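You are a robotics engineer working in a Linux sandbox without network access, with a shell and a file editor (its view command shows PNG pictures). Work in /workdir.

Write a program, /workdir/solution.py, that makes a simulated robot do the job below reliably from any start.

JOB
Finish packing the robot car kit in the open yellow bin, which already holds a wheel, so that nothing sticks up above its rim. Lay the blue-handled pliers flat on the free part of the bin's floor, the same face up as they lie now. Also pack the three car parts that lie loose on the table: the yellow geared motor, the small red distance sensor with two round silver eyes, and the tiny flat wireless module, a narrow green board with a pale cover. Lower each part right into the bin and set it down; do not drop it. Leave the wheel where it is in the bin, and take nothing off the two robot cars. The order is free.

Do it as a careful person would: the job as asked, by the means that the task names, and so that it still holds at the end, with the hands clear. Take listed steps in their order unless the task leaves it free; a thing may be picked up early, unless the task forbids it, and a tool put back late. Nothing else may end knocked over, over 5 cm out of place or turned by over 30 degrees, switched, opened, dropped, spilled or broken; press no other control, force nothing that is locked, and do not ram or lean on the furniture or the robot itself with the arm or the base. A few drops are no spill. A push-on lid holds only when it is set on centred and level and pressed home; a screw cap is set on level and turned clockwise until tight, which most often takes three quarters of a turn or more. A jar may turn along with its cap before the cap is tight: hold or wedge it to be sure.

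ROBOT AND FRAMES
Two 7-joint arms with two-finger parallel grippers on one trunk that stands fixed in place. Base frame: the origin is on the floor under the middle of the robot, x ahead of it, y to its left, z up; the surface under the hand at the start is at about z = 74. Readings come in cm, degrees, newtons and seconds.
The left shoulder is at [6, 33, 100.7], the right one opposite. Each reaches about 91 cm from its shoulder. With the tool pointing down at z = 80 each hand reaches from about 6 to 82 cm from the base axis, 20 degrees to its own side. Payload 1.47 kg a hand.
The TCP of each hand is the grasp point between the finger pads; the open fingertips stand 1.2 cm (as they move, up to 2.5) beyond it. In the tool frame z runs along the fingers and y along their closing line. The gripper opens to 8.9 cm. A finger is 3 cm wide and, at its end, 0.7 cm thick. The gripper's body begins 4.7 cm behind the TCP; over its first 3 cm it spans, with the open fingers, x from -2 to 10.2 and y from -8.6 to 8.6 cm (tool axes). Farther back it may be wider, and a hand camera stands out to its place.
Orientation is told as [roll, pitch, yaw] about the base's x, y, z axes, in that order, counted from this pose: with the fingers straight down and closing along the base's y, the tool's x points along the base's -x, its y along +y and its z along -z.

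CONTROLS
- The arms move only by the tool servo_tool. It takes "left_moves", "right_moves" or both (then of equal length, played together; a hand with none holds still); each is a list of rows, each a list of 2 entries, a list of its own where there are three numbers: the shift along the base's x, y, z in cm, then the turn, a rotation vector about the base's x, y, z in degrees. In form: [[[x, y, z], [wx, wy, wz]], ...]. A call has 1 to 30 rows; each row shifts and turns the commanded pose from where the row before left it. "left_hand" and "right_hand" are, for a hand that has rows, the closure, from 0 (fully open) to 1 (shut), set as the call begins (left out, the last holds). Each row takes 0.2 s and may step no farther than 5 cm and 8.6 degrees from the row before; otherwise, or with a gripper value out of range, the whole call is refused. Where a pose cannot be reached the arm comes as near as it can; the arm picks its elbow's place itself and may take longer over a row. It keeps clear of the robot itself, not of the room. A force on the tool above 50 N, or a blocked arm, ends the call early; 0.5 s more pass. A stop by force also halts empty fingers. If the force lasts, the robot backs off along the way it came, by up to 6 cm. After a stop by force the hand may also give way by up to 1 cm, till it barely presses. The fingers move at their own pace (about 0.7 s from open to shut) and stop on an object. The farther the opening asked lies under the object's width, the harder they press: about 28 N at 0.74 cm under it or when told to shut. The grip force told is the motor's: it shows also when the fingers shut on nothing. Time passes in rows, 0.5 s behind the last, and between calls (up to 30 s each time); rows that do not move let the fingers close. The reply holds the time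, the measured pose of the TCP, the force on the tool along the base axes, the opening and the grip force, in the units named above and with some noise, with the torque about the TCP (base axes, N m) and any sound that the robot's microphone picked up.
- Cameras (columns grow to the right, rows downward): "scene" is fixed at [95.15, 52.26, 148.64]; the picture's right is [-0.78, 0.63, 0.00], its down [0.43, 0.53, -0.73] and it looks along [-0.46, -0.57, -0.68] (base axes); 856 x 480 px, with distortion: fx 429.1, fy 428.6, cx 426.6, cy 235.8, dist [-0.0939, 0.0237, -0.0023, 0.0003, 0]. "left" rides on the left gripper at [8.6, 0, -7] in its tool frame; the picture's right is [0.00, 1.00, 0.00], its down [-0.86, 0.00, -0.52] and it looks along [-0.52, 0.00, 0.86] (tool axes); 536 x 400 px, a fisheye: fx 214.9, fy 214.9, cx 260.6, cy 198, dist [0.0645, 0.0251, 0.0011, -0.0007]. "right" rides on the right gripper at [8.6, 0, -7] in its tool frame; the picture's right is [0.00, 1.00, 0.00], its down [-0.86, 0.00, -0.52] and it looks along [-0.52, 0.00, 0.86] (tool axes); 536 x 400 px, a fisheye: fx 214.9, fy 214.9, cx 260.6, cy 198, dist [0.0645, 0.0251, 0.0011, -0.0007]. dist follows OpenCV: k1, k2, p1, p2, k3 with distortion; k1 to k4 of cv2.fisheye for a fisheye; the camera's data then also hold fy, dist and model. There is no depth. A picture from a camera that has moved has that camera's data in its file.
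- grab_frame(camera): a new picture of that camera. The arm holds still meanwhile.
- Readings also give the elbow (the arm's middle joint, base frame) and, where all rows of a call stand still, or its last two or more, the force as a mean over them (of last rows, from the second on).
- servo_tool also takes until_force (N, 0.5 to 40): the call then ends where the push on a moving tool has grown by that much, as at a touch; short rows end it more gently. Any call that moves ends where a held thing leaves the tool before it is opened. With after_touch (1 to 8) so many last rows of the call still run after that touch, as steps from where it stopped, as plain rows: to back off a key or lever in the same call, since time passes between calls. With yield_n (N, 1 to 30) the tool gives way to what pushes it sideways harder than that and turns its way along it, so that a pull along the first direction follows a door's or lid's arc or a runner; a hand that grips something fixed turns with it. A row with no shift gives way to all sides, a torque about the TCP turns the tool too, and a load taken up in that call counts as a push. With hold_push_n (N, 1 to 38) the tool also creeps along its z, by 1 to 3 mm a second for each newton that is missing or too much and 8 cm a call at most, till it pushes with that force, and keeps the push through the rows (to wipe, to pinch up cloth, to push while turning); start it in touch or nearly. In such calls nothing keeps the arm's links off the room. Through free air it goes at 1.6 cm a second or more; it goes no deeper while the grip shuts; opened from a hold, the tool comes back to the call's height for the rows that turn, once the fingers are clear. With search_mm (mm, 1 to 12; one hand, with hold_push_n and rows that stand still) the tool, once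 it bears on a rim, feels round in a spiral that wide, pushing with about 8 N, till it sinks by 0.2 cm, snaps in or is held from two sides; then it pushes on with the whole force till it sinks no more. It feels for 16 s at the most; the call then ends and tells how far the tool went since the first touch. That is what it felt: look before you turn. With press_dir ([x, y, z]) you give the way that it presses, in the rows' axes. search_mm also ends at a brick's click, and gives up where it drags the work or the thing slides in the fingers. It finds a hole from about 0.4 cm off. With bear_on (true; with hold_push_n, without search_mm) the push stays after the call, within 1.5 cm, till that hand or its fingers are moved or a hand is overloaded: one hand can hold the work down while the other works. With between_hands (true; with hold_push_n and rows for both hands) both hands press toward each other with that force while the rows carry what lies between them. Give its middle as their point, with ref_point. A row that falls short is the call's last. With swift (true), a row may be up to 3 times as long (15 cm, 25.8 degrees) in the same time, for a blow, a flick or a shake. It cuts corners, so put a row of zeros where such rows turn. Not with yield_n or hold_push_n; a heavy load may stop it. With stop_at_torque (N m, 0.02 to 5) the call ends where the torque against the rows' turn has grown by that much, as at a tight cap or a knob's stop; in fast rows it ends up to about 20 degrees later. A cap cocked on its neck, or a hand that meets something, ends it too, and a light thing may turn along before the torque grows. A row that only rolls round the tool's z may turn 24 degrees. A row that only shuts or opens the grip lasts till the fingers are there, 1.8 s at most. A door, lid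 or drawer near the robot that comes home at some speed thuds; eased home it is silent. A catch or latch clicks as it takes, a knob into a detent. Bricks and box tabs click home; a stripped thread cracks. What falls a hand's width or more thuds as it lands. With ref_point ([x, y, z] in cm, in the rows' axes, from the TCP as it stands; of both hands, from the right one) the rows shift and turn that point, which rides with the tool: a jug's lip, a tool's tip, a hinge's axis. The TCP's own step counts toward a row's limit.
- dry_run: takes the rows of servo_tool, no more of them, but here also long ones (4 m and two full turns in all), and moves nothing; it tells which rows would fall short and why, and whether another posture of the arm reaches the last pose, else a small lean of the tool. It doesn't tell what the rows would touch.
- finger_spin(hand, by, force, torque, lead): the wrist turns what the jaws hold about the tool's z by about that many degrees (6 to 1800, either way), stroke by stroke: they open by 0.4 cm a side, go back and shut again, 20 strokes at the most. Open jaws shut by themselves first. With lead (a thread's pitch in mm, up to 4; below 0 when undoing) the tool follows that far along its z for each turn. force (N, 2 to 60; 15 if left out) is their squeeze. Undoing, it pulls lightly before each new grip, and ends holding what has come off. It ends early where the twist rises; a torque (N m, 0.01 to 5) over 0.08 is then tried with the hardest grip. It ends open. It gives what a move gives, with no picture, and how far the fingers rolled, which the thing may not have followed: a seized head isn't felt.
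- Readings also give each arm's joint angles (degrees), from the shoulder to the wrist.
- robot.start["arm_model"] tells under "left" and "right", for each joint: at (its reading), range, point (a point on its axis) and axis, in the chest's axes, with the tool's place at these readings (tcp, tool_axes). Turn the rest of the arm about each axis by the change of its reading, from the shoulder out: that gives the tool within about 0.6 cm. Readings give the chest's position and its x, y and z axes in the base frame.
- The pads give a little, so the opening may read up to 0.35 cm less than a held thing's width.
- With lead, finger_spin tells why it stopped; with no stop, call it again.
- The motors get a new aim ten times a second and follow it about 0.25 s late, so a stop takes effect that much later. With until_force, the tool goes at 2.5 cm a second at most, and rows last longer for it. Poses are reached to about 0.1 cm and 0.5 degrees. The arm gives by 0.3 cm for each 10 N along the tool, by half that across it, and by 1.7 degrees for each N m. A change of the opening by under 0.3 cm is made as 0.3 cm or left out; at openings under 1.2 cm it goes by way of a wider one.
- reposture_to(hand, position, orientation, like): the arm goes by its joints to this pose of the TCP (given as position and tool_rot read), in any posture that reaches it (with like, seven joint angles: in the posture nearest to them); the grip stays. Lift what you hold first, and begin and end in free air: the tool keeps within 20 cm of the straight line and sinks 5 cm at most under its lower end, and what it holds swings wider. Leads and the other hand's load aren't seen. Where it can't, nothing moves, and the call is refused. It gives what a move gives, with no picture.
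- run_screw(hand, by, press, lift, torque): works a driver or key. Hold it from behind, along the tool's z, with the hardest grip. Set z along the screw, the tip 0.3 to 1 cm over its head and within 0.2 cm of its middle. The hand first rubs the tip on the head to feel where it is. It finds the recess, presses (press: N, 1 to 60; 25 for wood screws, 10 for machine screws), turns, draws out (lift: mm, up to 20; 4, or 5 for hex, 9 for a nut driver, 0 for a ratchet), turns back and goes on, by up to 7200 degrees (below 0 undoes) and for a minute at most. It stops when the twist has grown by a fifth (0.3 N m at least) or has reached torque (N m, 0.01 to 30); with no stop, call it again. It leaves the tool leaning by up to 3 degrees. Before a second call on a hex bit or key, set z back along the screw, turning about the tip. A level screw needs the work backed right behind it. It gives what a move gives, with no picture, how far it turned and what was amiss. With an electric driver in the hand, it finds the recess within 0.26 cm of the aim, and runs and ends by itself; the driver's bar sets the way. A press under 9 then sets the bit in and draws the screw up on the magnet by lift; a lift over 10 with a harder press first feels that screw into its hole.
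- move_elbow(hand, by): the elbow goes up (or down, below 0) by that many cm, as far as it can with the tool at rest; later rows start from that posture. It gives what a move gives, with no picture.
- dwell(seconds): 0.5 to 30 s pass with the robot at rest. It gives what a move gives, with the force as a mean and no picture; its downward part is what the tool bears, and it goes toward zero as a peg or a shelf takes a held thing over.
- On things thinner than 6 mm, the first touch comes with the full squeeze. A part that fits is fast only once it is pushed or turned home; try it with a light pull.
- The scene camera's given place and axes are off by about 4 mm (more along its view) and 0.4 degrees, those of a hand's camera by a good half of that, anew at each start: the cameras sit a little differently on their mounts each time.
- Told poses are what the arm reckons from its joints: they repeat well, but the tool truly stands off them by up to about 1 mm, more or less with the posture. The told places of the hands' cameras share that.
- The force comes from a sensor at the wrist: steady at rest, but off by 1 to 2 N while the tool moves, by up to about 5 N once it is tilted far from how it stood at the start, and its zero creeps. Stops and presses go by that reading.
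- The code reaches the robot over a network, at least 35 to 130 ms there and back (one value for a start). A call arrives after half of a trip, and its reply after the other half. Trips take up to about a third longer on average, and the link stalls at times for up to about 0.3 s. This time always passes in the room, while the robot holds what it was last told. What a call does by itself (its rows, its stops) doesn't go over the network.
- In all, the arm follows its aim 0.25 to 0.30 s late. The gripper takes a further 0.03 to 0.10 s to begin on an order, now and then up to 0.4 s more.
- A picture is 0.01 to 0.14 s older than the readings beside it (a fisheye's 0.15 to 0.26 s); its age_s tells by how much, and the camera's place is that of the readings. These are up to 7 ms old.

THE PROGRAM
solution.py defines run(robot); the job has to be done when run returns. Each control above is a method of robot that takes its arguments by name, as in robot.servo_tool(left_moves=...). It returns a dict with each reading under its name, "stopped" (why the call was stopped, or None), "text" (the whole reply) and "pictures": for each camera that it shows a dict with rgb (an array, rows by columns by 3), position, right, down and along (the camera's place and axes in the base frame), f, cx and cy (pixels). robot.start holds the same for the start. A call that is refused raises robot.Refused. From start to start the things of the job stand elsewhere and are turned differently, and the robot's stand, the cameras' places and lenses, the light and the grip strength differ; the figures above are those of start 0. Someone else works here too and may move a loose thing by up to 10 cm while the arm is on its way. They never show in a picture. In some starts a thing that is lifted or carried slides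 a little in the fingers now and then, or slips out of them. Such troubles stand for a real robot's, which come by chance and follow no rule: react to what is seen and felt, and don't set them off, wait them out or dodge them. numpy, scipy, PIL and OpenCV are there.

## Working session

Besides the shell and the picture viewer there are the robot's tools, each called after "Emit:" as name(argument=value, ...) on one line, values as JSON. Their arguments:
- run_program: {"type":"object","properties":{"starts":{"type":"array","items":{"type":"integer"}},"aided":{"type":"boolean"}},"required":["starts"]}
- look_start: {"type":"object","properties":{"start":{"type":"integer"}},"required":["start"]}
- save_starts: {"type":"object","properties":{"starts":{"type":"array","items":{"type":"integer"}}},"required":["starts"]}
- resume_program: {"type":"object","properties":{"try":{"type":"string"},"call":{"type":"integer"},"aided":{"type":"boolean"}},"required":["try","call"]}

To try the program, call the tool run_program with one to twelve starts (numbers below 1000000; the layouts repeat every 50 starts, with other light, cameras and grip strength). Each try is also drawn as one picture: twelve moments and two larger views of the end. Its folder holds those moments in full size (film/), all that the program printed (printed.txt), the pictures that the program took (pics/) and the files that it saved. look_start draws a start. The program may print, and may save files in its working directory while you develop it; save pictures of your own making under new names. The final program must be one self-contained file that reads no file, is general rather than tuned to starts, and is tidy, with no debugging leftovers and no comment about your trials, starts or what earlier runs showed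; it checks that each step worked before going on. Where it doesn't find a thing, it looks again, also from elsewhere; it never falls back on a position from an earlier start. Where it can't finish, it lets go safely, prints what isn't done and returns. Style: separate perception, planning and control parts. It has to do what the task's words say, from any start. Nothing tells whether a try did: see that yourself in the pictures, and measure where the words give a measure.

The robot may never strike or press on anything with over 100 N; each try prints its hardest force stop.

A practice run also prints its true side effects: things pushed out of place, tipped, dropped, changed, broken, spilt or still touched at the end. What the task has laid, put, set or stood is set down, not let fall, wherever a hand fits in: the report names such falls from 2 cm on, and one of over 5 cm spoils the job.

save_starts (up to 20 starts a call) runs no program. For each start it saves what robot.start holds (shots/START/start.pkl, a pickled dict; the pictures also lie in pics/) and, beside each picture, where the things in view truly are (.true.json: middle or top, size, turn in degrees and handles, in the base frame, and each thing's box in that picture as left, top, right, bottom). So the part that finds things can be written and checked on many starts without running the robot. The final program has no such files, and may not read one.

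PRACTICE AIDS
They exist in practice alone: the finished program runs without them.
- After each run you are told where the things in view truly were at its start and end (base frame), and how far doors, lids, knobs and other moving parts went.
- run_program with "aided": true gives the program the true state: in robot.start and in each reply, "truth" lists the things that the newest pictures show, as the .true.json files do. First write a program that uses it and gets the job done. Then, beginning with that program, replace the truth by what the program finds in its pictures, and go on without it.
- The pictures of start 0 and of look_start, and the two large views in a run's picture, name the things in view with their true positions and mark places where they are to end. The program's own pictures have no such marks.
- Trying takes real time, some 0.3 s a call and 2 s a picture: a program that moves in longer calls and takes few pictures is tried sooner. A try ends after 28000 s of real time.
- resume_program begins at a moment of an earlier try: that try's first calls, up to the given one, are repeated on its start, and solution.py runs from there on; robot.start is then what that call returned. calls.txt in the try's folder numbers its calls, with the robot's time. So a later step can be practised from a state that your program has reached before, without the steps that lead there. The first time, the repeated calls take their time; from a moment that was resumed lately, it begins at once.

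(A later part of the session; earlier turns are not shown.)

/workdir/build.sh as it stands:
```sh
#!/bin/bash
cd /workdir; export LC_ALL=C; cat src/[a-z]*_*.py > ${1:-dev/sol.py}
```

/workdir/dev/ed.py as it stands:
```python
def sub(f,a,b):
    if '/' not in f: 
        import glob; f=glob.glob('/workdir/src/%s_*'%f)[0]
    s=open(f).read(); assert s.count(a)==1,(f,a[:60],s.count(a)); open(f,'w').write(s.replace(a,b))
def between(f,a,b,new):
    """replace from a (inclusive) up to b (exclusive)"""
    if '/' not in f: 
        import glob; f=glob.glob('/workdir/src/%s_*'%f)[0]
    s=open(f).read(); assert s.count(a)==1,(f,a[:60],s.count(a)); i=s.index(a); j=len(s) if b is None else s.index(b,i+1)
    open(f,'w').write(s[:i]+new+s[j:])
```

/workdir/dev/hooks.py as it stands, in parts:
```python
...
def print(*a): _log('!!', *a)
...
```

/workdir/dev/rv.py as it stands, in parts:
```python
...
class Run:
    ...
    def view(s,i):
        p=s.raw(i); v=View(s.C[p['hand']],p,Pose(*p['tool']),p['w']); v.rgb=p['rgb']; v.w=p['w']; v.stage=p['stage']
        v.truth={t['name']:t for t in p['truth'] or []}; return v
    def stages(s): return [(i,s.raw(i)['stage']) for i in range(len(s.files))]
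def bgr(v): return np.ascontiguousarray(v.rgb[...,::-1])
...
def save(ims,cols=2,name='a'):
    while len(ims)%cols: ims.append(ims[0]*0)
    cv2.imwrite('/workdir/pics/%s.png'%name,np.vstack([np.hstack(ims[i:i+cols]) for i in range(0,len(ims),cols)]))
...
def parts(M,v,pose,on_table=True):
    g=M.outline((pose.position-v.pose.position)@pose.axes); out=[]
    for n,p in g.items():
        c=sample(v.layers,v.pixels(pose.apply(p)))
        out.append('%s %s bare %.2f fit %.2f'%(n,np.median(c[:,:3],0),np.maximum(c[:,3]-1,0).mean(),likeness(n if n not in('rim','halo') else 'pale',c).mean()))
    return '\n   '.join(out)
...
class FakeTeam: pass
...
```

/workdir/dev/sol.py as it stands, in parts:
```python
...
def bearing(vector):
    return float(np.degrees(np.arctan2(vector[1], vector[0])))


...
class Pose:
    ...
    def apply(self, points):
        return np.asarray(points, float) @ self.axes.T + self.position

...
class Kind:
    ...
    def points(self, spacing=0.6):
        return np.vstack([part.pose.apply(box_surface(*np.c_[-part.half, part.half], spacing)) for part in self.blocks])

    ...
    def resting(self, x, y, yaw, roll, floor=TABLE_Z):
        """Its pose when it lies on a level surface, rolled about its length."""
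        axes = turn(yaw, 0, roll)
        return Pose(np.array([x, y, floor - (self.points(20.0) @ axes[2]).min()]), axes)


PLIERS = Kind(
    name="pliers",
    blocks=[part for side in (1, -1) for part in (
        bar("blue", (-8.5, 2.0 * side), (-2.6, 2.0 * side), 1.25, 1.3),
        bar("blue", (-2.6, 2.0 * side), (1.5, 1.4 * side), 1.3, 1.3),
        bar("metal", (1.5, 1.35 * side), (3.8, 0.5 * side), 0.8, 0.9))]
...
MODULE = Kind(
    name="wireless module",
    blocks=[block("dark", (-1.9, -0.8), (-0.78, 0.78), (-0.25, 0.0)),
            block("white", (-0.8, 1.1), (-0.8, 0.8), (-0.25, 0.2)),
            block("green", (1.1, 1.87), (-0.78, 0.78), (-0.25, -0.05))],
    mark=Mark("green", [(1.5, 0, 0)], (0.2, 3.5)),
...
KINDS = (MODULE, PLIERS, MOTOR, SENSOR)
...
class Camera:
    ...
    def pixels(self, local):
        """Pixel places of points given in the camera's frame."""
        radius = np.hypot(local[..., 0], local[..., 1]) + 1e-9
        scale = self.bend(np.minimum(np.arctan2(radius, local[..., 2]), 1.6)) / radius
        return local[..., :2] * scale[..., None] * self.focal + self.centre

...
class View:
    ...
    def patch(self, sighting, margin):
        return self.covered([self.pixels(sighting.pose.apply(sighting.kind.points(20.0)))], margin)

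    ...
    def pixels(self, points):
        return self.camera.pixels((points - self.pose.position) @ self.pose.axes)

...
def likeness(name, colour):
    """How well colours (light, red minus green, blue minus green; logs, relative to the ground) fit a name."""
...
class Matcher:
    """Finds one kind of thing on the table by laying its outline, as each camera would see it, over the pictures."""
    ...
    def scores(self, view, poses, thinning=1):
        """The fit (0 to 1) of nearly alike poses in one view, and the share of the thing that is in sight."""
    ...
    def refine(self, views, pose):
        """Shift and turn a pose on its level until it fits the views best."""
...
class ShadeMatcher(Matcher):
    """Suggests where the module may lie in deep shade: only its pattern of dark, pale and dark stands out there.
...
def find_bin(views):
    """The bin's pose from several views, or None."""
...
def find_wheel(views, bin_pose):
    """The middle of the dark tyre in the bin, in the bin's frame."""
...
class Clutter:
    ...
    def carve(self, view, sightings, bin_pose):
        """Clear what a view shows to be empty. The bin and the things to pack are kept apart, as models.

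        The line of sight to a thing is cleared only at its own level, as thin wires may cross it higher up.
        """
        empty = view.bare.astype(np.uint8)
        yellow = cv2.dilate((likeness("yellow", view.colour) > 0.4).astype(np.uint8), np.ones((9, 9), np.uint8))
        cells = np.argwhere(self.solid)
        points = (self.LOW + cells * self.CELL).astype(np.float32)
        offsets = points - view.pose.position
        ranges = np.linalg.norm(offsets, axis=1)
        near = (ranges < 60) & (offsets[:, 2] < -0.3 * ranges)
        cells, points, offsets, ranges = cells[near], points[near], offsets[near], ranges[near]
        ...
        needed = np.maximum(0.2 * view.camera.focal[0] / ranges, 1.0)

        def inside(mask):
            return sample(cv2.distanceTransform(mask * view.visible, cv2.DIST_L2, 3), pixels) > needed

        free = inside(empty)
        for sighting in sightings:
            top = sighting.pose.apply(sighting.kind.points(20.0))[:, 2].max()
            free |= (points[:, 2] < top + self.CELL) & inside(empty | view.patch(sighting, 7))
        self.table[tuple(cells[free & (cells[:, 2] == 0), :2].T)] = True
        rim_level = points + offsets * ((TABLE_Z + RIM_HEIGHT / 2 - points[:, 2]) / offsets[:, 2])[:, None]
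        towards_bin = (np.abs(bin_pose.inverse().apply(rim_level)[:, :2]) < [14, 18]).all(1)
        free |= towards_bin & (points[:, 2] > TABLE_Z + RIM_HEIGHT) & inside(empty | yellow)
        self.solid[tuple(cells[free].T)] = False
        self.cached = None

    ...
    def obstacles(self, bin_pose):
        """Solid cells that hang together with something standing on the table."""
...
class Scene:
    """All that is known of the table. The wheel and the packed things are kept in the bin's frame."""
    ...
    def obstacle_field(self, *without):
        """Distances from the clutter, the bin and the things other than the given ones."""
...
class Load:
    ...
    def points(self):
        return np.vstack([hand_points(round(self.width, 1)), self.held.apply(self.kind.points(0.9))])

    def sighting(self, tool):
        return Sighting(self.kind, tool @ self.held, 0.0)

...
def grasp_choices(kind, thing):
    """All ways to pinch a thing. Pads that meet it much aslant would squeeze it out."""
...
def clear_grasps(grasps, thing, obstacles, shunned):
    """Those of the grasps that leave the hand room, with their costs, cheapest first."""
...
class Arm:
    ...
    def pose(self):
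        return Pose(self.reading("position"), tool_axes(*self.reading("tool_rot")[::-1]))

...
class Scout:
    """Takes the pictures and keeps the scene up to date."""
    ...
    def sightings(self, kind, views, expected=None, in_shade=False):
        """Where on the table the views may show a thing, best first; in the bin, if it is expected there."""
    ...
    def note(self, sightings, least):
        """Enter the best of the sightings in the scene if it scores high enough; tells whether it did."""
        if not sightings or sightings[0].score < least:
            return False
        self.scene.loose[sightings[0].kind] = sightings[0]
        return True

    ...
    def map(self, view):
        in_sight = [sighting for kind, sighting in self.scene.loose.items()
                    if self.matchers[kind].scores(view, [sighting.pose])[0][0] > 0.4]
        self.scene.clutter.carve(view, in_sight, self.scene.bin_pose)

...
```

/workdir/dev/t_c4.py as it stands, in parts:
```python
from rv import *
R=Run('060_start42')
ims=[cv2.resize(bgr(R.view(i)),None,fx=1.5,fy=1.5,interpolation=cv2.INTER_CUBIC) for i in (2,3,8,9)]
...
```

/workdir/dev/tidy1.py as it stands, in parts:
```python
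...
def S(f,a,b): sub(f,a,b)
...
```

View /workdir/pics/a.png

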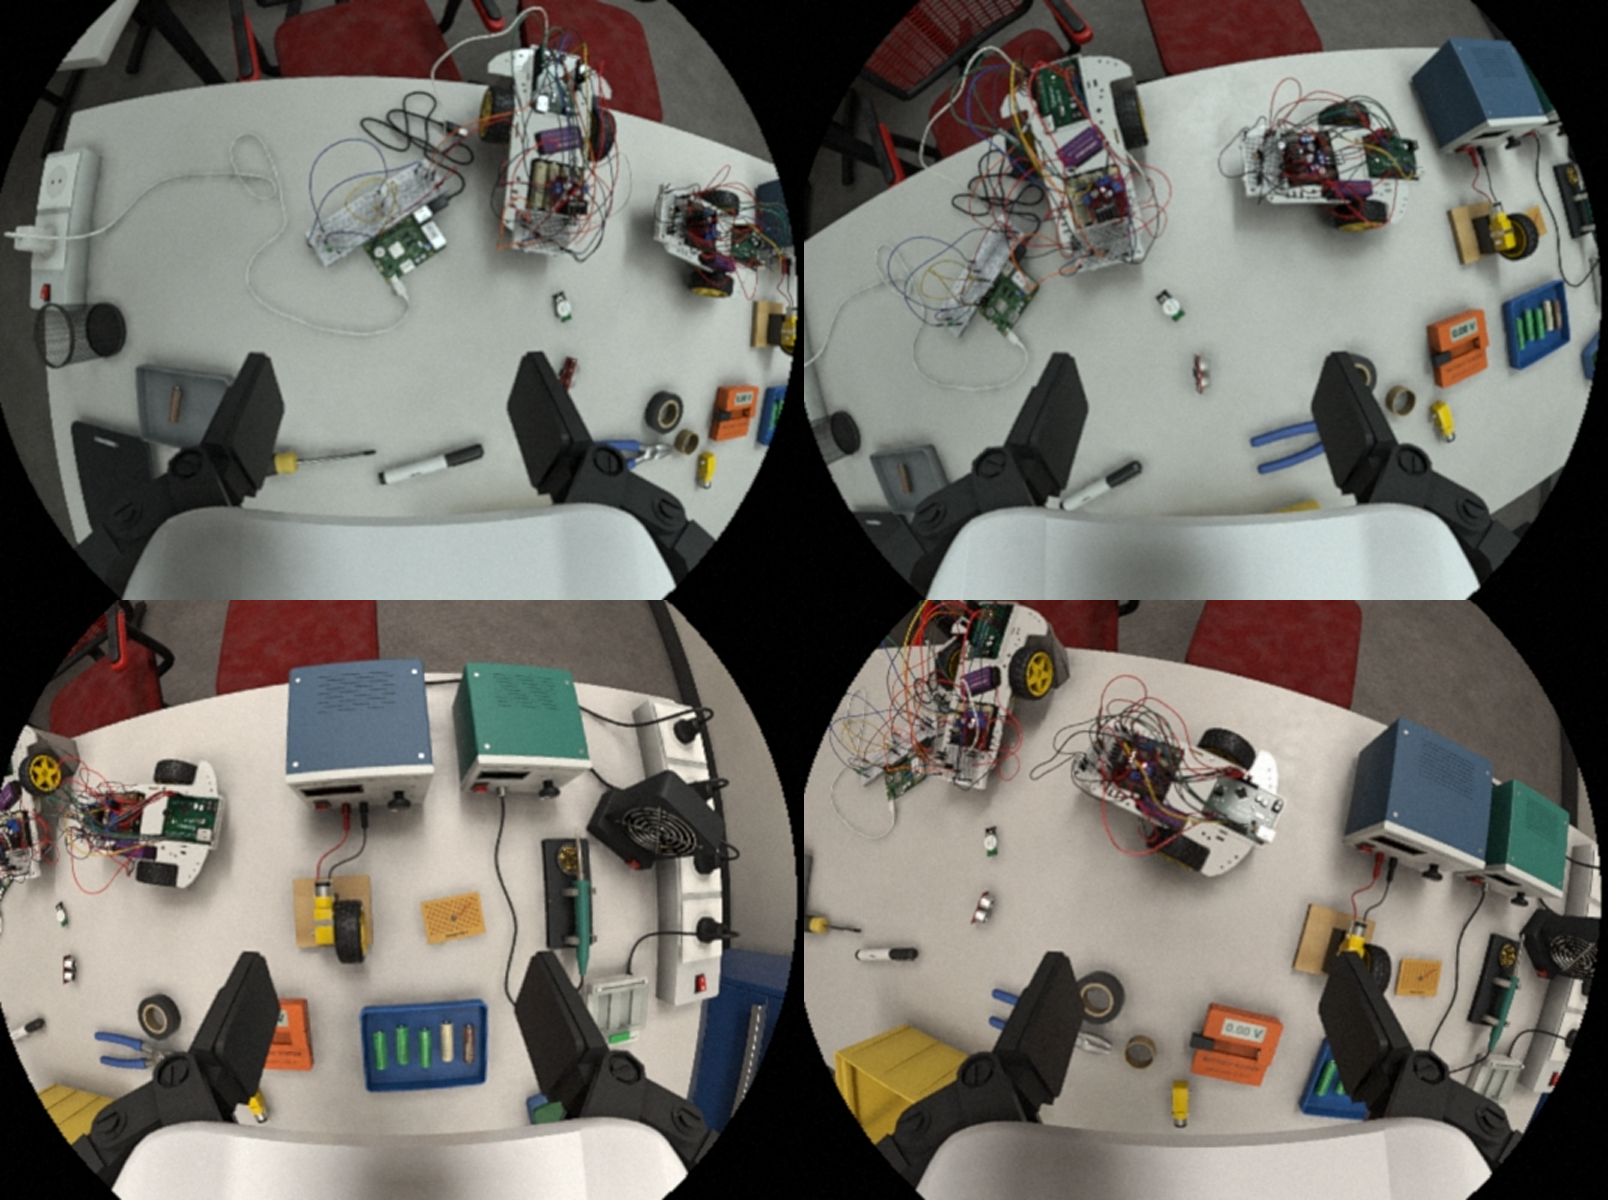

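```bash
cd /workdir/dev; cat > e1.py <<'EOF'
from ed import *
sub('f','''        The line of sight to a thing is cleared only at its own level, as thin wires may cross it higher up.
''','''        The line of sight to a thing is cleared only at its own level, as thin wires may cross it higher up. The room
        over the broad pliers is never seen against the table, so there all is cleared that looks blue or pale.
''')
sub('f','''            free |= (points[:, 2] < top + self.CELL) & inside(empty | view.patch(sighting, 7))
''','''            patch = view.patch(sighting, 7)
            free |= (points[:, 2] < top + self.CELL) & inside(empty | patch)
            if sighting.kind is PLIERS:
                free |= inside(empty | patch & (likeness("blue", view.colour) + likeness("pale", view.colour) > 0.05))
''')
EOF
python3 e1.py; cd ..; ./build.sh; cd dev; cat > t_c5.py <<'EOF'
from rv import *
R=Run('060_start42'); S=R.stages(); sv=[R.view(i) for i,s in S if s=='survey']
sc=Scout(FakeTeam()); b=find_bin(sv); sc.scene=Scene(b,find_wheel(sv,b))
for k in KINDS: sc.note(sc.sightings(k,sv),k.sure)
for v in sv: sc.map(v)
def rep():
    s=sc.scene; p=s.loose[PLIERS].pose; ob=s.obstacle_field(PLIERS); c=s.clutter
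    G=list(clear_grasps(grasp_choices(PLIERS,p),p,ob,[])); O=c.obstacles(s.bin_pose)
    P=c.LOW+np.argwhere(O)*c.CELL; P=P[np.linalg.norm((P-p.apply([-3,0,0]))[:,:2],axis=1)<5]
    print(len(G),G and G[0][0],len(P), P[:,2].max() if len(P) else 0)
rep()
for i in range(15,27): sc.map(R.view(i)); rep()
EOF
python3 t_c5.py
```

```text
337 0.08983415365219116 0 0
338 0.0893813967704773 0 0
338 0.0893813967704773 0 0
338 0.02506554126739502 0 0
338 0.02506554126739502 0 0
338 0.02506554126739502 0 0
339 0.02506554126739502 0 0
339 0.02506554126739502 0 0
339 0.02506554126739502 0 0
339 0.02506554126739502 0 0
339 0.02506554126739502 0 0
339 0.02506554126739502 0 0
339 0.02506554126739502 0 0
```

```bash
cd /workdir/dev; head -30 /workdir/runs/060_start40/log.txt; cat > t_d.py <<'EOF'
from rv import *
R=Run('060_start40'); S=R.stages(); print(S)
P=MODULE.resting(81.6,16.1,103,0)
M=Matcher(MODULE); SM=ShadeMatcher()
ims=[]
for i,s in S[:46]:
    v=R.view(i); d=np.linalg.norm(v.pose.position-P.position)
    if d<42:
        (a,),(seen,)=M.scores(v,[P]); (b,),_=SM.scores(v,[P])
        print(i,s,v.pose.position,'d %.0f'%d,'%.2f %.2f %.2f'%(a,b,seen), 'truth' if any('wire' in n for n in v.truth) else '')
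        c=v.pixels(P.position).round().astype(int); im=cv2.copyMakeBorder(bgr(v),50,50,50,50,cv2.BORDER_CONSTANT)
        if 0<=c[0]<536 and 0<=c[1]<400:
            t=cv2.resize(im[c[1]+10:c[1]+90,c[0]+10:c[0]+90],None,fx=4,fy=4,interpolation=cv2.INTER_CUBIC)
            cv2.putText(t,str(i),(5,20),0,0.7,(0,255,255),2); cv2.circle(t,(160,160),2,(255,0,255),-1); ims.append(t)
save(ims,5)
EOF
python3 t_d.py
```

```text
[ 42|38] survey [31.07 14.98] -0.3 true [31.0, 15.0] 0.0 wheel [3.25 5.25] wire - | plie 0.90 [50.33  8.99] | gear 0.77 [ 36.57 -25.27] | dist 0.87 [64.52 12.47]
[ 42|38] plan geared right site [0.5  0.   1.83] flip -1 skew 0 tilt 0 lean 0 play 1.0 strain 0.00 cost 0.85 lvl 0.4 -> [ 2.5 -1. ] [180.   0.  -5.]
[ 42|38] plan distan left site [0.  0.  1.6] flip 1 skew 0 tilt 10 lean 0 play 1.0 strain 0.08 cost 0.65 lvl 0.4 -> [ 3.5 -4. ] [180.  10.   5.]
[282|178]   setback it is not to be seen in search
[282|178] search #12-43 -
[282|178] !! wireless module: it is not to be seen
[282|178] plan pliers left site [-2.   -1.92  1.44] flip -1 skew 0 tilt -10 lean 0 play 0.6 strain 0.08 cost 1.43 lvl 0.4 -> [-0.75 -3.75] [ 90. -10.  10.]
[311|184] close_in #44 0.91 err [-0.05 -0.07  0.  ] 1 tilt 1/0
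[323|190] pinch w 1.57 held [-2.09  1.71  2.39]
[330|191] carry w 1.57 q [ 26. -14.  16. 137.   3.  70. -50.] elbow z 130
[331|193]   held #45 w 1.57 err [-0.03  0.17  0.18] -0 tilt 9/9
[331|193] measure_bin [30.94 14.93] 0.1 true [31.0, 15.0] 0.0
[345|197] lower True early -0.09 at [-0.75 -4.    3.39] [ 90. -10.  10.] F [ 0.1 -0.2 -1.8] w 1.57
[356|204] confirm #46 True err [0.19 0.14 0.  ] 0 tilt 1/0 at [-2.63 -1.54  1.2 ] bin [30.94 14.93] 0.1 true [31.0, 15.0] 0.0
[356|204] plan geared right site [0.5  0.   1.83] flip -1 skew 0 tilt 0 lean 0 play 1.0 strain 0.00 cost 1.18 lvl 0.4 -> [ 2.75 -1.  ] [180.   0.  -5.]
[373|210] close_in #47 0.79 err [-0.04 -0.09  0.  ] -2 tilt 0/0
[384|216] pinch w 1.85 held [ 0.48 -0.    1.53]
[390|217] carry w 1.85 q [ 30.  16.  31. 109.  -7.  53.  64.] elbow z 128
[390|219]   held #48 w 1.85 err [-0.05 -0.02 -0.03] 0 tilt 5/5
[390|219] measure_bin [31.06 14.99] -0.2 true [31.0, 15.0] 0.0
[406|223] lower True early -0.01 at [ 2.75 -1.    3.1 ] [180.   0.  -5.] F [0.3 0.4 0. ] w 1.85
[417|230] confirm #49 True err [-0.11  0.27  0.  ] -2 tilt 0/0 at [ 3.13 -0.6   1.5 ] bin [31.06 14.99] -0.2 true [31.0, 15.0] 0.0
[417|230] plan distan left site [0.  0.  1.6] flip 1 skew 0 tilt 10 lean 0 play 1.0 strain 0.08 cost 0.77 lvl 0.4 -> [ 3.5  -4.25] [180.  10.   5.]
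[437|236] close_in #50 0.75 err [ 0.25 -0.13  0.  ] 2 tilt 17/17
[449|242] pinch w 1.36 held [-0.25  0.    2.15]
[453|243] carry w 1.36 q [ 29. -26.  10. 153.   3.  42.  36.] elbow z 129
[454|245]   held #51 w 1.36 err [ 0.24 -0.07 -0.15] -0 tilt 5/5
[454|245] measure_bin [31.02 15.04] 0.0 true [31.0, 15.0] 0.0
[470|249] lower True early -0.14 at [ 3.5  -4.    3.66] [-180.   10.    5.] F [ 0.9 -0.2  1.4] w 1.36
[481|256] confirm #52 True err [ 0.17 -0.08  0.  ] -1 tilt 17/17 at [ 3.65 -4.32  1.3 ] bin [31.02 15.04] 0.0 true [31.0, 15.0] 0.0
[(0, 'survey'), (1, 'survey'), (2, 'survey'), (3, 'survey'), (4, 'survey'), (5, 'survey'), (6, 'survey'), (7, 'survey'), (8, 'survey'), (9, 'survey'), (10, 'survey'), (11, 'survey'), (12, 'search'), (13, 'search'), (14, 'search'), (15, 'search'), (16, 'search'), (17, 'search'), (18, 'search'), (19, 'search'), (20, 'search'), (21, 'search'), (22, 'search'), (23, 'search'), (24, 'search'), (25, 'search'), (26, 'search'), (27, 'search'), (28, 'search'), (29, 'search'), (30, 'search'), (31, 'search'), (32, 'search'), (33, 'search'), (34, 'search'), (35, 'search'), (36, 'search'), (37, 'search'), (38, 'search'), (39, 'search'), (40, 'search'), (41, 'search'), (42, 'search'), (43, 'search'), (44, 'close_in'), (45, 'stow'), (46, 'confirm'), (47, 'close_in'), (48, 'stow'), (49, 'confirm'), (50, 'close_in'), (51, 'stow'), (52, 'confirm')]
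3 survey [ 84.2   11.6  112.21] d 38 0.23 0.53 1.00 truth
21 search [ 84.03  11.99 112.23] d 38 0.23 0.51 1.00 truth
24 search [ 70.01  39.93 102.99] d 39 0.15 0.33 1.00 truth
25 search [70.04 29.98 97.92] d 30 0.18 0.34 1.00 truth
26 search [59.98 20.09 93.95] d 30 0.19 0.52 1.00 truth
27 search [70.01 20.05 97.95] d 27 0.08 0.37 1.00 truth
28 search [60.    0.14 93.95] d 33 0.42 0.57 1.00 truth
29 search [70.06  0.09 91.03] d 26 0.48 0.62 1.00 truth
30 search [ 59.99 -10.03  91.29] d 38 0.34 0.63 1.00 truth
31 search [ 69.96  -9.96 103.24] d 41 0.21 0.47 1.00 truth
33 search [67.05 19.53 90.89] d 22 0.20 0.46 1.00 truth
34 search [69.29 10.91 90.98] d 21 0.21 0.47 1.00 truth
35 search [72.94 13.34 97.96] d 25 0.18 0.42 1.00 truth
37 search [61.93 27.41 90.95] d 28 0.17 0.36 1.00 truth
38 search [ 63.71  35.53 102.96] d 39 0.22 0.47 1.00 truth
39 search [ 67.41  40.56 102.99] d 40 0.14 0.26 1.00 truth
40 search [ 63.61  33.77 102.9 ] d 38 0.21 0.50 1.00 truth
41 search [ 67.29  41.7  102.88] d 41 0.13 0.27 1.00 truth
42 search [67.67 25.81 91.03] d 24 0.15 0.31 1.00 truth
43 search [ 69.53  33.92 102.91] d 36 0.18 0.37 1.00 truth
44 close_in [59.98 18.31 89.66] d 27 0.00 0.00 0.00 truth
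```

View /workdir/pics/a.png

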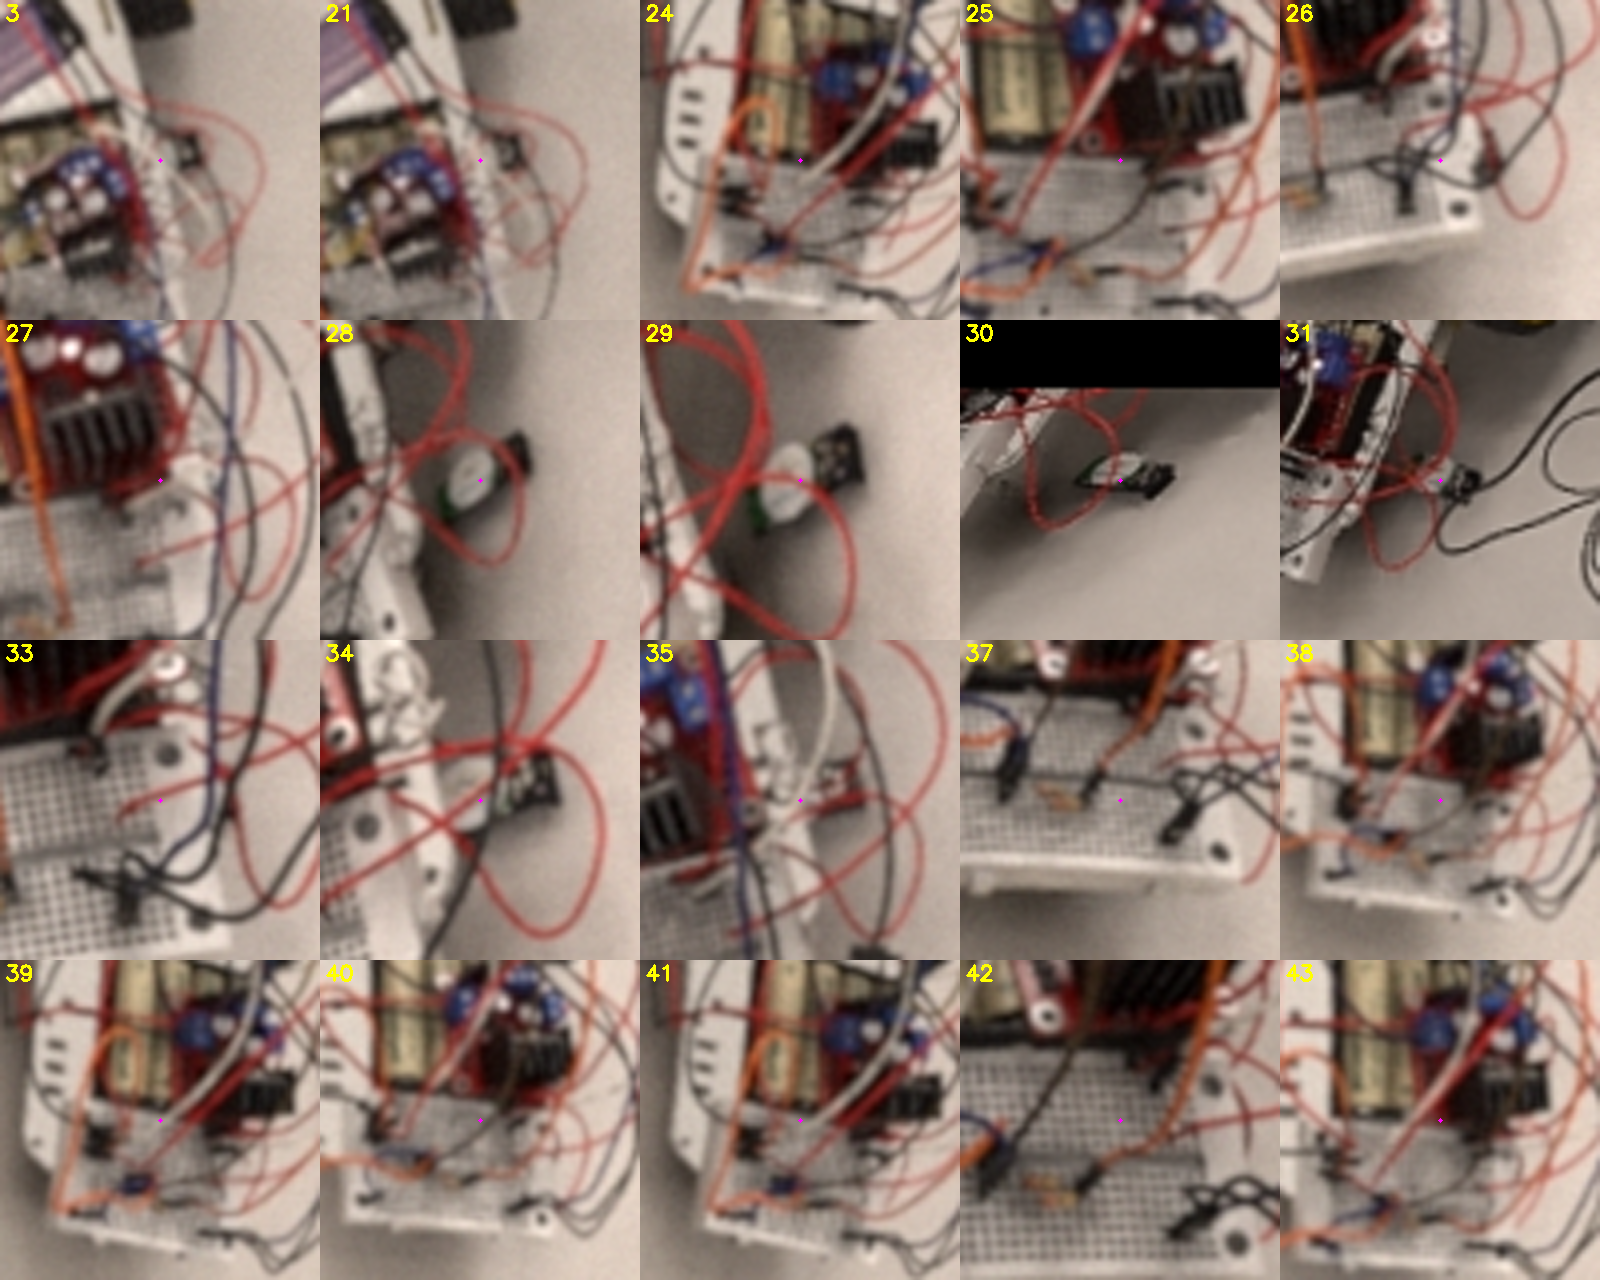

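```bash
cd /workdir/dev; cat > t_d2.py <<'EOF'
from rv import *
R=Run('060_start40'); S=R.stages()
P=MODULE.resting(81.6,16.1,103,0)
M=Matcher(MODULE); SM=ShadeMatcher()
V=[R.view(i) for i in range(12,44)]
s=M.refine([R.view(28),R.view(29)],P); print(s.score,s.pose.position,bearing(s.pose.axes[:,0]))
for i in (28,29,30,34):
    v=R.view(i); print(i,M.scores(v,[s.pose]),parts(M,v,s.pose))
sc=Scout(FakeTeam()); sv=[R.view(i) for i in range(12)]; b=find_bin(sv); sc.scene=Scene(b,find_wheel(sv,b))
for n in (20,32):
    print(n)
    for f in sc.sightings(MODULE,V[:n],in_shade=True)[:6]: print('  %.2f'%f.score,f.pose.position,'%.0f'%bearing(f.pose.axes[:,0]))
EOF
python3 t_d2.py
```

```text
0.5110769497942185 [81.86 16.25 74.25] 82.31836835757724
28 (array([0.48]), array([1.])) rim [-0.83  0.03 -0.01] bare 0.00 fit 0.11
   halo [-0.33  0.03 -0.  ] bare 0.29 fit 0.49
   dark [-1.16  0.4  -0.03] bare 0.00 fit 0.58
   green [-1.33 -0.11 -0.18] bare 0.00 fit 0.27
   white [-0.33 -0.02 -0.  ] bare 0.00 fit 0.00
29 (array([0.54]), array([1.])) rim [-0.86  0.02 -0.  ] bare 0.01 fit 0.10
   halo [-0.45  0.03 -0.01] bare 0.43 fit 0.42
   dark [-1.33  0.05 -0.02] bare 0.00 fit 0.96
   green [-1.2  -0.1  -0.17] bare 0.00 fit 0.32
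   white [-0.36  0.02 -0.  ] bare 0.00 fit 0.01
30 (array([0.39]), array([1.])) rim [-0.76  0.02 -0.01] bare 0.00 fit 0.13
   halo [-0.67  0.03 -0.01] bare 0.34 fit 0.40
   dark [-1.43  0.04 -0.01] bare 0.00 fit 1.00
   green [-1.07 -0.01 -0.06] bare 0.00 fit 0.05
   white [-0.58  0.04 -0.01] bare 0.00 fit 0.00
34 (array([0.22]), array([1.])) rim [-0.58  0.07  0.  ] bare 0.00 fit 0.29
   halo [-0.24  0.02  0.  ] bare 0.13 fit 0.57
   dark [-1.01  0.04 -0.01] bare 0.00 fit 0.85
   green [-0.15  0.1   0.  ] bare 0.00 fit 0.00
   white [-0.4   0.04  0.  ] bare 0.00 fit 0.03
20
  0.50 [81.74 16.26 74.25] 87
  0.50 [74.75 38.64 74.25] -158
  0.50 [72.61 35.87 74.25] -18
  0.48 [75.79 33.02 74.25] 61
  0.47 [70.59 35.81 74.25] 41
  0.45 [78.51 33.98 74.25] 134
32
  0.54 [72.55 35.1  74.25] 111
  0.53 [74.5  38.62 74.25] -146
  0.52 [79.12 33.7  74.25] 136
  0.50 [81.74 16.26 74.25] 87
  0.50 [78.54 34.47 74.25] 117
  0.50 [70.35 35.73 74.25] 40
```

```bash
cd /workdir; for d in runs/*; do if [ -f $d/log.txt ] && ls $d/v000.pkl >/dev/null 2>&1; then s=$(grep -E "\] search #" $d/log.txt | head -3 | cut -c1-90 | tr '\n' ';'); [ -n "$s" ] && echo "$d $s"; fi; done | tail -70; du -sh runs; df -h /workdir | tail -1
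```

```text
runs/032_start115 [243|115] search #24-26 0.82 [70.35 21.92];[369|167] search #36-38 0.92 [52.43  9.56];[480|216] search #43-45 0.76 [ 27.1  -29.06];
runs/032_start116 [436|198] search #34-42 0.76 [65.55  5.65];
runs/033_start21 [256|119] search #24-26 0.79 [71.54 20.31];[386|173] search #36-38 0.91 [56.96 17.27];
runs/033_start23 [109|61] search #13-15 0.82 [85.84  0.3 ];
runs/033_start26 [365|158] search #36-38 0.78 [84.8  11.79];[533|220] search #48-53 0.91 [72.69 -3.29];
runs/034_start150 [134|83] search #17-22 0.70 [76.2 25. ];[184|106] search #24-26 0.75 [70.28 24.45];
runs/034_start153 [218|108] search #20-25 0.89 [66.87  5.79];[442|205] search #38-40 0.76 [72.36 23.16];
runs/034_start154 [383|212] search #23-45 0.53 [ 85.55 -18.61];
runs/034_start155 [168|80] search #19-21 0.75 [87.55 12.47];
runs/034_start156 [274|133] search #25-27 0.76 [ 48.7  -28.49];
runs/034_start158 [361|212] search #17-49 0.54 [84.51 33.73];
runs/034_start159 [289|125] search #24-26 0.77 [ 44.41 -37.63];
runs/034_start160 [270|127] search #26-31 0.80 [63.91 15.12];[307|147] search #33-35 0.77 [63.52 14.71];
runs/036_start151 [315|149] search #29-31 0.86 [67.37 19.15];[392|183] search #35-37 0.93 [53.36 14.66];[490|232] search #42-44 0.74 [34.86 -5.08];
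runs/036_start157 [188|127] search #12-33 0.72 [76.03 18.55];[382|221] search #49-51 0.84 [64.8  27.26];[465|257] search #55-57 0.92 [29.84 -8.11];
runs/036_start165 [248|118] search #24-26 0.78 [71.91 15.91];[350|170] search #36-38 0.77 [52.29  8.34];
runs/036_start71 [313|144] search #27-29 0.69 [73.15 -0.34];[416|196] search #39-41 0.90 [56.9  17.16];[513|245] search #46-48 0.79 [ 34.97 -35.71];
runs/036_start78 [358|171] search #36-38 0.91 [53.94 11.28];[434|211] search #42-44 0.77 [73.22 22.2 ];[540|264] search #54-56 0.92 [55.53 11.05];
runs/036_start79 [319|142] search #27-29 0.78 [76.12  0.75];[445|194] search #39-41 0.90 [59.81  9.75];
runs/037_start35 [232|99] search #25-27 0.79 [81.61 38.2 ];
runs/037_start37 [186|117] search #12-31 0.72 [84.96  3.72];[398|195] search #43-45 0.68 [ 36.6  -21.82];
runs/037_start38 [166|80] search #19-21 0.83 [76.91  1.02];
runs/043_start89 [105|69] search #15-17 0.90 [61.06  4.55];[155|99] search #21-23 0.89 [61.14  4.69];[208|129] search #27-29 0.75 [60.86  4.67];
runs/044_start128 [365|182] search #38-40 0.91 [57.1  12.91];[452|224] search #44-46 0.74 [63.58 15.27];[520|258] search #50-52 0.91 [54.17 11.24];
runs/044_start137 [176|117] search #12-31 0.67 [85.15  3.71];[347|188] search #42-44 0.85 [72.21  8.5 ];[455|241] search #54-56 0.76 [57.71 11.71];
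runs/044_start201 [198|127] search #12-33 0.69 [79.77 14.17];[480|244] search #51-53 0.83 [62.92 15.64];[557|278] search #57-59 0.92 [53.71  9.57];
runs/044_start207 [211|132] search #12-34 0.66 [76.07 18.38];[428|229] search #50-52 0.77 [66.89  3.01];[507|264] search #56-58 0.91 [61.43 20.23];
runs/044_start215 [264|122] search #25-27 0.83 [68.39  8.09];[343|156] search #31-33 0.92 [52.31  9.5 ];
runs/044_start87 [182|118] search #12-31 0.65 [85.14  4.09];[346|189] search #42-44 0.81 [71.45  7.53];[454|241] search #54-56 0.89 [59.63 11.3 ];
runs/045_start121 [349|178] search #27-29 0.82 [64.77 13.43];[427|212] search #33-35 0.91 [53.86 15.93];
runs/045_start129 [202|127] search #12-33 0.75 [88.6   5.77];[522|263] search #57-59 0.91 [59.72  9.93];[687|339] search #72-74 0.90 [59.63  9.83];
runs/045_start178 [340|166] search #28-30 0.67 [81.   13.67];[441|221] search #42-44 0.91 [52.5 12.8];[559|310] search #48-50 0.75 [75.57 21.81];
runs/045_start187 [218|131] search #15-35 0.62 [85.11  3.79];[425|255] search #46-48 0.83 [68.27  9.61];[505|289] search #52-54 0.75 [58.04 12.48];
runs/045_start251 [349|198] search #29-31 0.81 [68.6  21.87];[427|232] search #35-37 0.92 [53.88 14.44];
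runs/045_start257 [185|122] search #12-32 0.72 [76.24 18.81];[417|268] search #48-50 0.85 [66.05 28.77];[498|302] search #54-56 0.93 [61.66 20.18];
runs/045_start265 [280|148] search #25-27 0.75 [68.01  7.86];[367|183] search #31-33 0.90 [52.33  9.64];
runs/045_start76 [381|198] search #33-35 0.64 [79.21 14.14];[406|207] search #36-38 0.83 [80.14 -9.68];[537|260] search #48-50 0.74 [68.97  3.47];
runs/046_start123453 [367|161] search #27-29 0.84 [72.39 23.1 ];
runs/046_start271828 [394|178] search #37-39 0.90 [53.85 11.23];[491|251] search #43-45 0.84 [83.69  9.13];[576|296] search #55-57 0.91 [55.55 11.16];
runs/046_start31418 [146|77] search #18-20 0.60 [89.81 -0.13];[436|212] search #38-40 0.73 [82.12  7.48];[546|254] search #48-50 0.73 [81.66  8.1 ];
runs/046_start46080 [145|80] search #19-21 0.86 [77.46  4.77];
runs/047_start1216 [177|79] search #19-21 0.74 [65.74 -4.39];[482|203] search #38-40 0.75 [66.1   5.12];
runs/047_start440009 [243|113] search #19-21 0.79 [ 49.  -41.5];
runs/047_start4487 [175|112] search #12-30 0.68 [85.17  3.73];[395|201] search #47-49 0.93 [66.01  8.19];[533|297] search #53-55 0.73 [76.51  7.48];
runs/051_start137 [183|117] search #12-31 0.64 [85.12  3.69];[430|206] search #48-50 0.92 [66.07  8.13];[562|310] search #54-56 0.78 [65.14 -2.37];
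runs/051_start237 [250|153] search #12-38 0.68 [85.08  3.86];[427|219] search #50-52 0.76 [57.8   9.43];[540|271] search #62-64 0.76 [57.84  9.35];
runs/051_start287 [284|168] search #12-41 0.65 [85.26  3.53];[521|259] search #59-61 0.91 [66.05  8.15];[683|424] search #65-67 0.80 [71.44 10.83];
runs/051_start4487 [275|158] search #12-39 0.70 [85.15  3.67];[524|249] search #57-59 0.93 [65.94  9.78];[605|284] search #63-65 0.78 [65.93 -9.33];
runs/051_start76 [456|207] search #35-37 0.88 [69.07  2.92];[514|235] search #39-41 0.78 [88.49 -0.54];[646|293] search #53-55 0.91 [55.57 27.8 ];
runs/056_start137 [183|117] search #12-31 0.66 [85.14  3.69];[428|208] search #48-50 0.86 [ 27.1  -29.21];[603|281] search #63-65 0.91 [49.46 -9.58];
runs/056_start237 [173|112] search #12-30 0.67 [85.12  3.81];[419|208] search #48-50 0.85 [ 26.89 -29.16];[589|281] search #63-65 0.90 [49.35 -9.62];
runs/056_start287 [283|168] search #12-41 0.65 [85.24  3.51];[523|261] search #59-61 0.89 [ 28.35 -29.17];[667|321] search #71-73 0.90 [ 28.38 -29.26];
runs/056_start337 [274|158] search #12-39 0.67 [85.18  4.  ];[514|249] search #57-59 0.90 [67.5   9.58];[695|432] search #67-69 0.80 [70.1  11.77];
runs/056_start387 [175|112] search #12-30 0.69 [85.1   3.33];[423|316] search #41-43 0.83 [68.38  8.7 ];[516|350] search #47-49 0.83 [58.22 12.44];
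runs/056_start4487 [176|112] search #12-30 0.66 [85.13  3.71];[432|310] search #41-43 0.85 [68.36  8.93];[527|344] search #47-49 0.84 [58.05 12.58];
runs/057_start137 [174|112] search #12-30 0.66 [85.14  3.65];[414|201] search #47-49 0.92 [65.93  3.6 ];[580|378] search #53-55 0.82 [71.91 10.53];
runs/057_start237 [174|113] search #12-30 0.69 [85.12  3.82];[415|208] search #48-50 0.91 [61.51  3.65];[562|376] search #54-56 0.83 [63.17 11.31];
runs/057_start287 [264|158] search #12-39 0.66 [85.26  3.47];[502|249] search #57-59 0.92 [64.46  3.48];[662|414] search #63-65 0.80 [71.26 10.85];
runs/057_start337 [280|163] search #12-40 0.65 [85.17  4.04];[521|254] search #58-60 0.90 [61.73 23.23];[700|426] search #64-66 0.77 [70.64 12.  ];
runs/058_start301 [370|222] search #29-31 0.84 [69.18 21.84];[447|256] search #35-37 0.93 [54.05 14.28];
runs/058_start307 [174|107] search #12-29 0.70 [75.97 18.6 ];[432|276] search #45-47 0.83 [66.19 29.44];[519|310] search #51-53 0.92 [61.47 20.14];
runs/058_start315 [301|202] search #25-27 0.85 [71.49  7.83];[388|238] search #31-33 0.91 [52.58  9.76];[497|287] search #38-40 0.73 [ 22.07 -16.13];
runs/058_start321 [388|248] search #27-29 0.80 [65.82 14.37];[466|282] search #33-35 0.92 [54.07 15.87];[567|328] search #40-42 0.74 [ 31.66 -28.29];
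runs/058_start326 [458|225] search #35-37 0.84 [88.68 -0.39];[583|283] search #49-51 0.89 [69.05  3.68];[710|396] search #55-57 0.75 [75.53 -4.18];
runs/058_start328 [390|174] search #36-38 0.91 [57.21 11.26];[500|272] search #42-44 0.73 [81.44 11.08];[601|327] search #56-58 0.91 [58.55 11.31];
runs/058_start329 [309|134] search #26-28 0.91 [59.94  9.96];[468|208] search #40-42 0.91 [70.51 17.24];[586|324] search #46-48 0.77 [78.74  6.3 ];
runs/060_start40 [282|178] search #12-43 -;
runs/060_start46 [270|128] search #25-27 0.74 [ 27.98 -18.8 ];
runs/060_start47 [279|173] search #12-42 0.57 [61.43 53.56];[577|347] search #50-83 0.66 [87.75 18.34];[865|473] search #106-108 0.92 [67.53 15.66];
runs/060_start48 [194|127] search #12-33 0.60 [82.   24.22];[459|240] search #55-57 0.92 [61.36  8.05];[563|305] search #61-63 0.79 [64.68  8.28];
12G	runs
/dev/vda        252G   14G   68G  17% /
```

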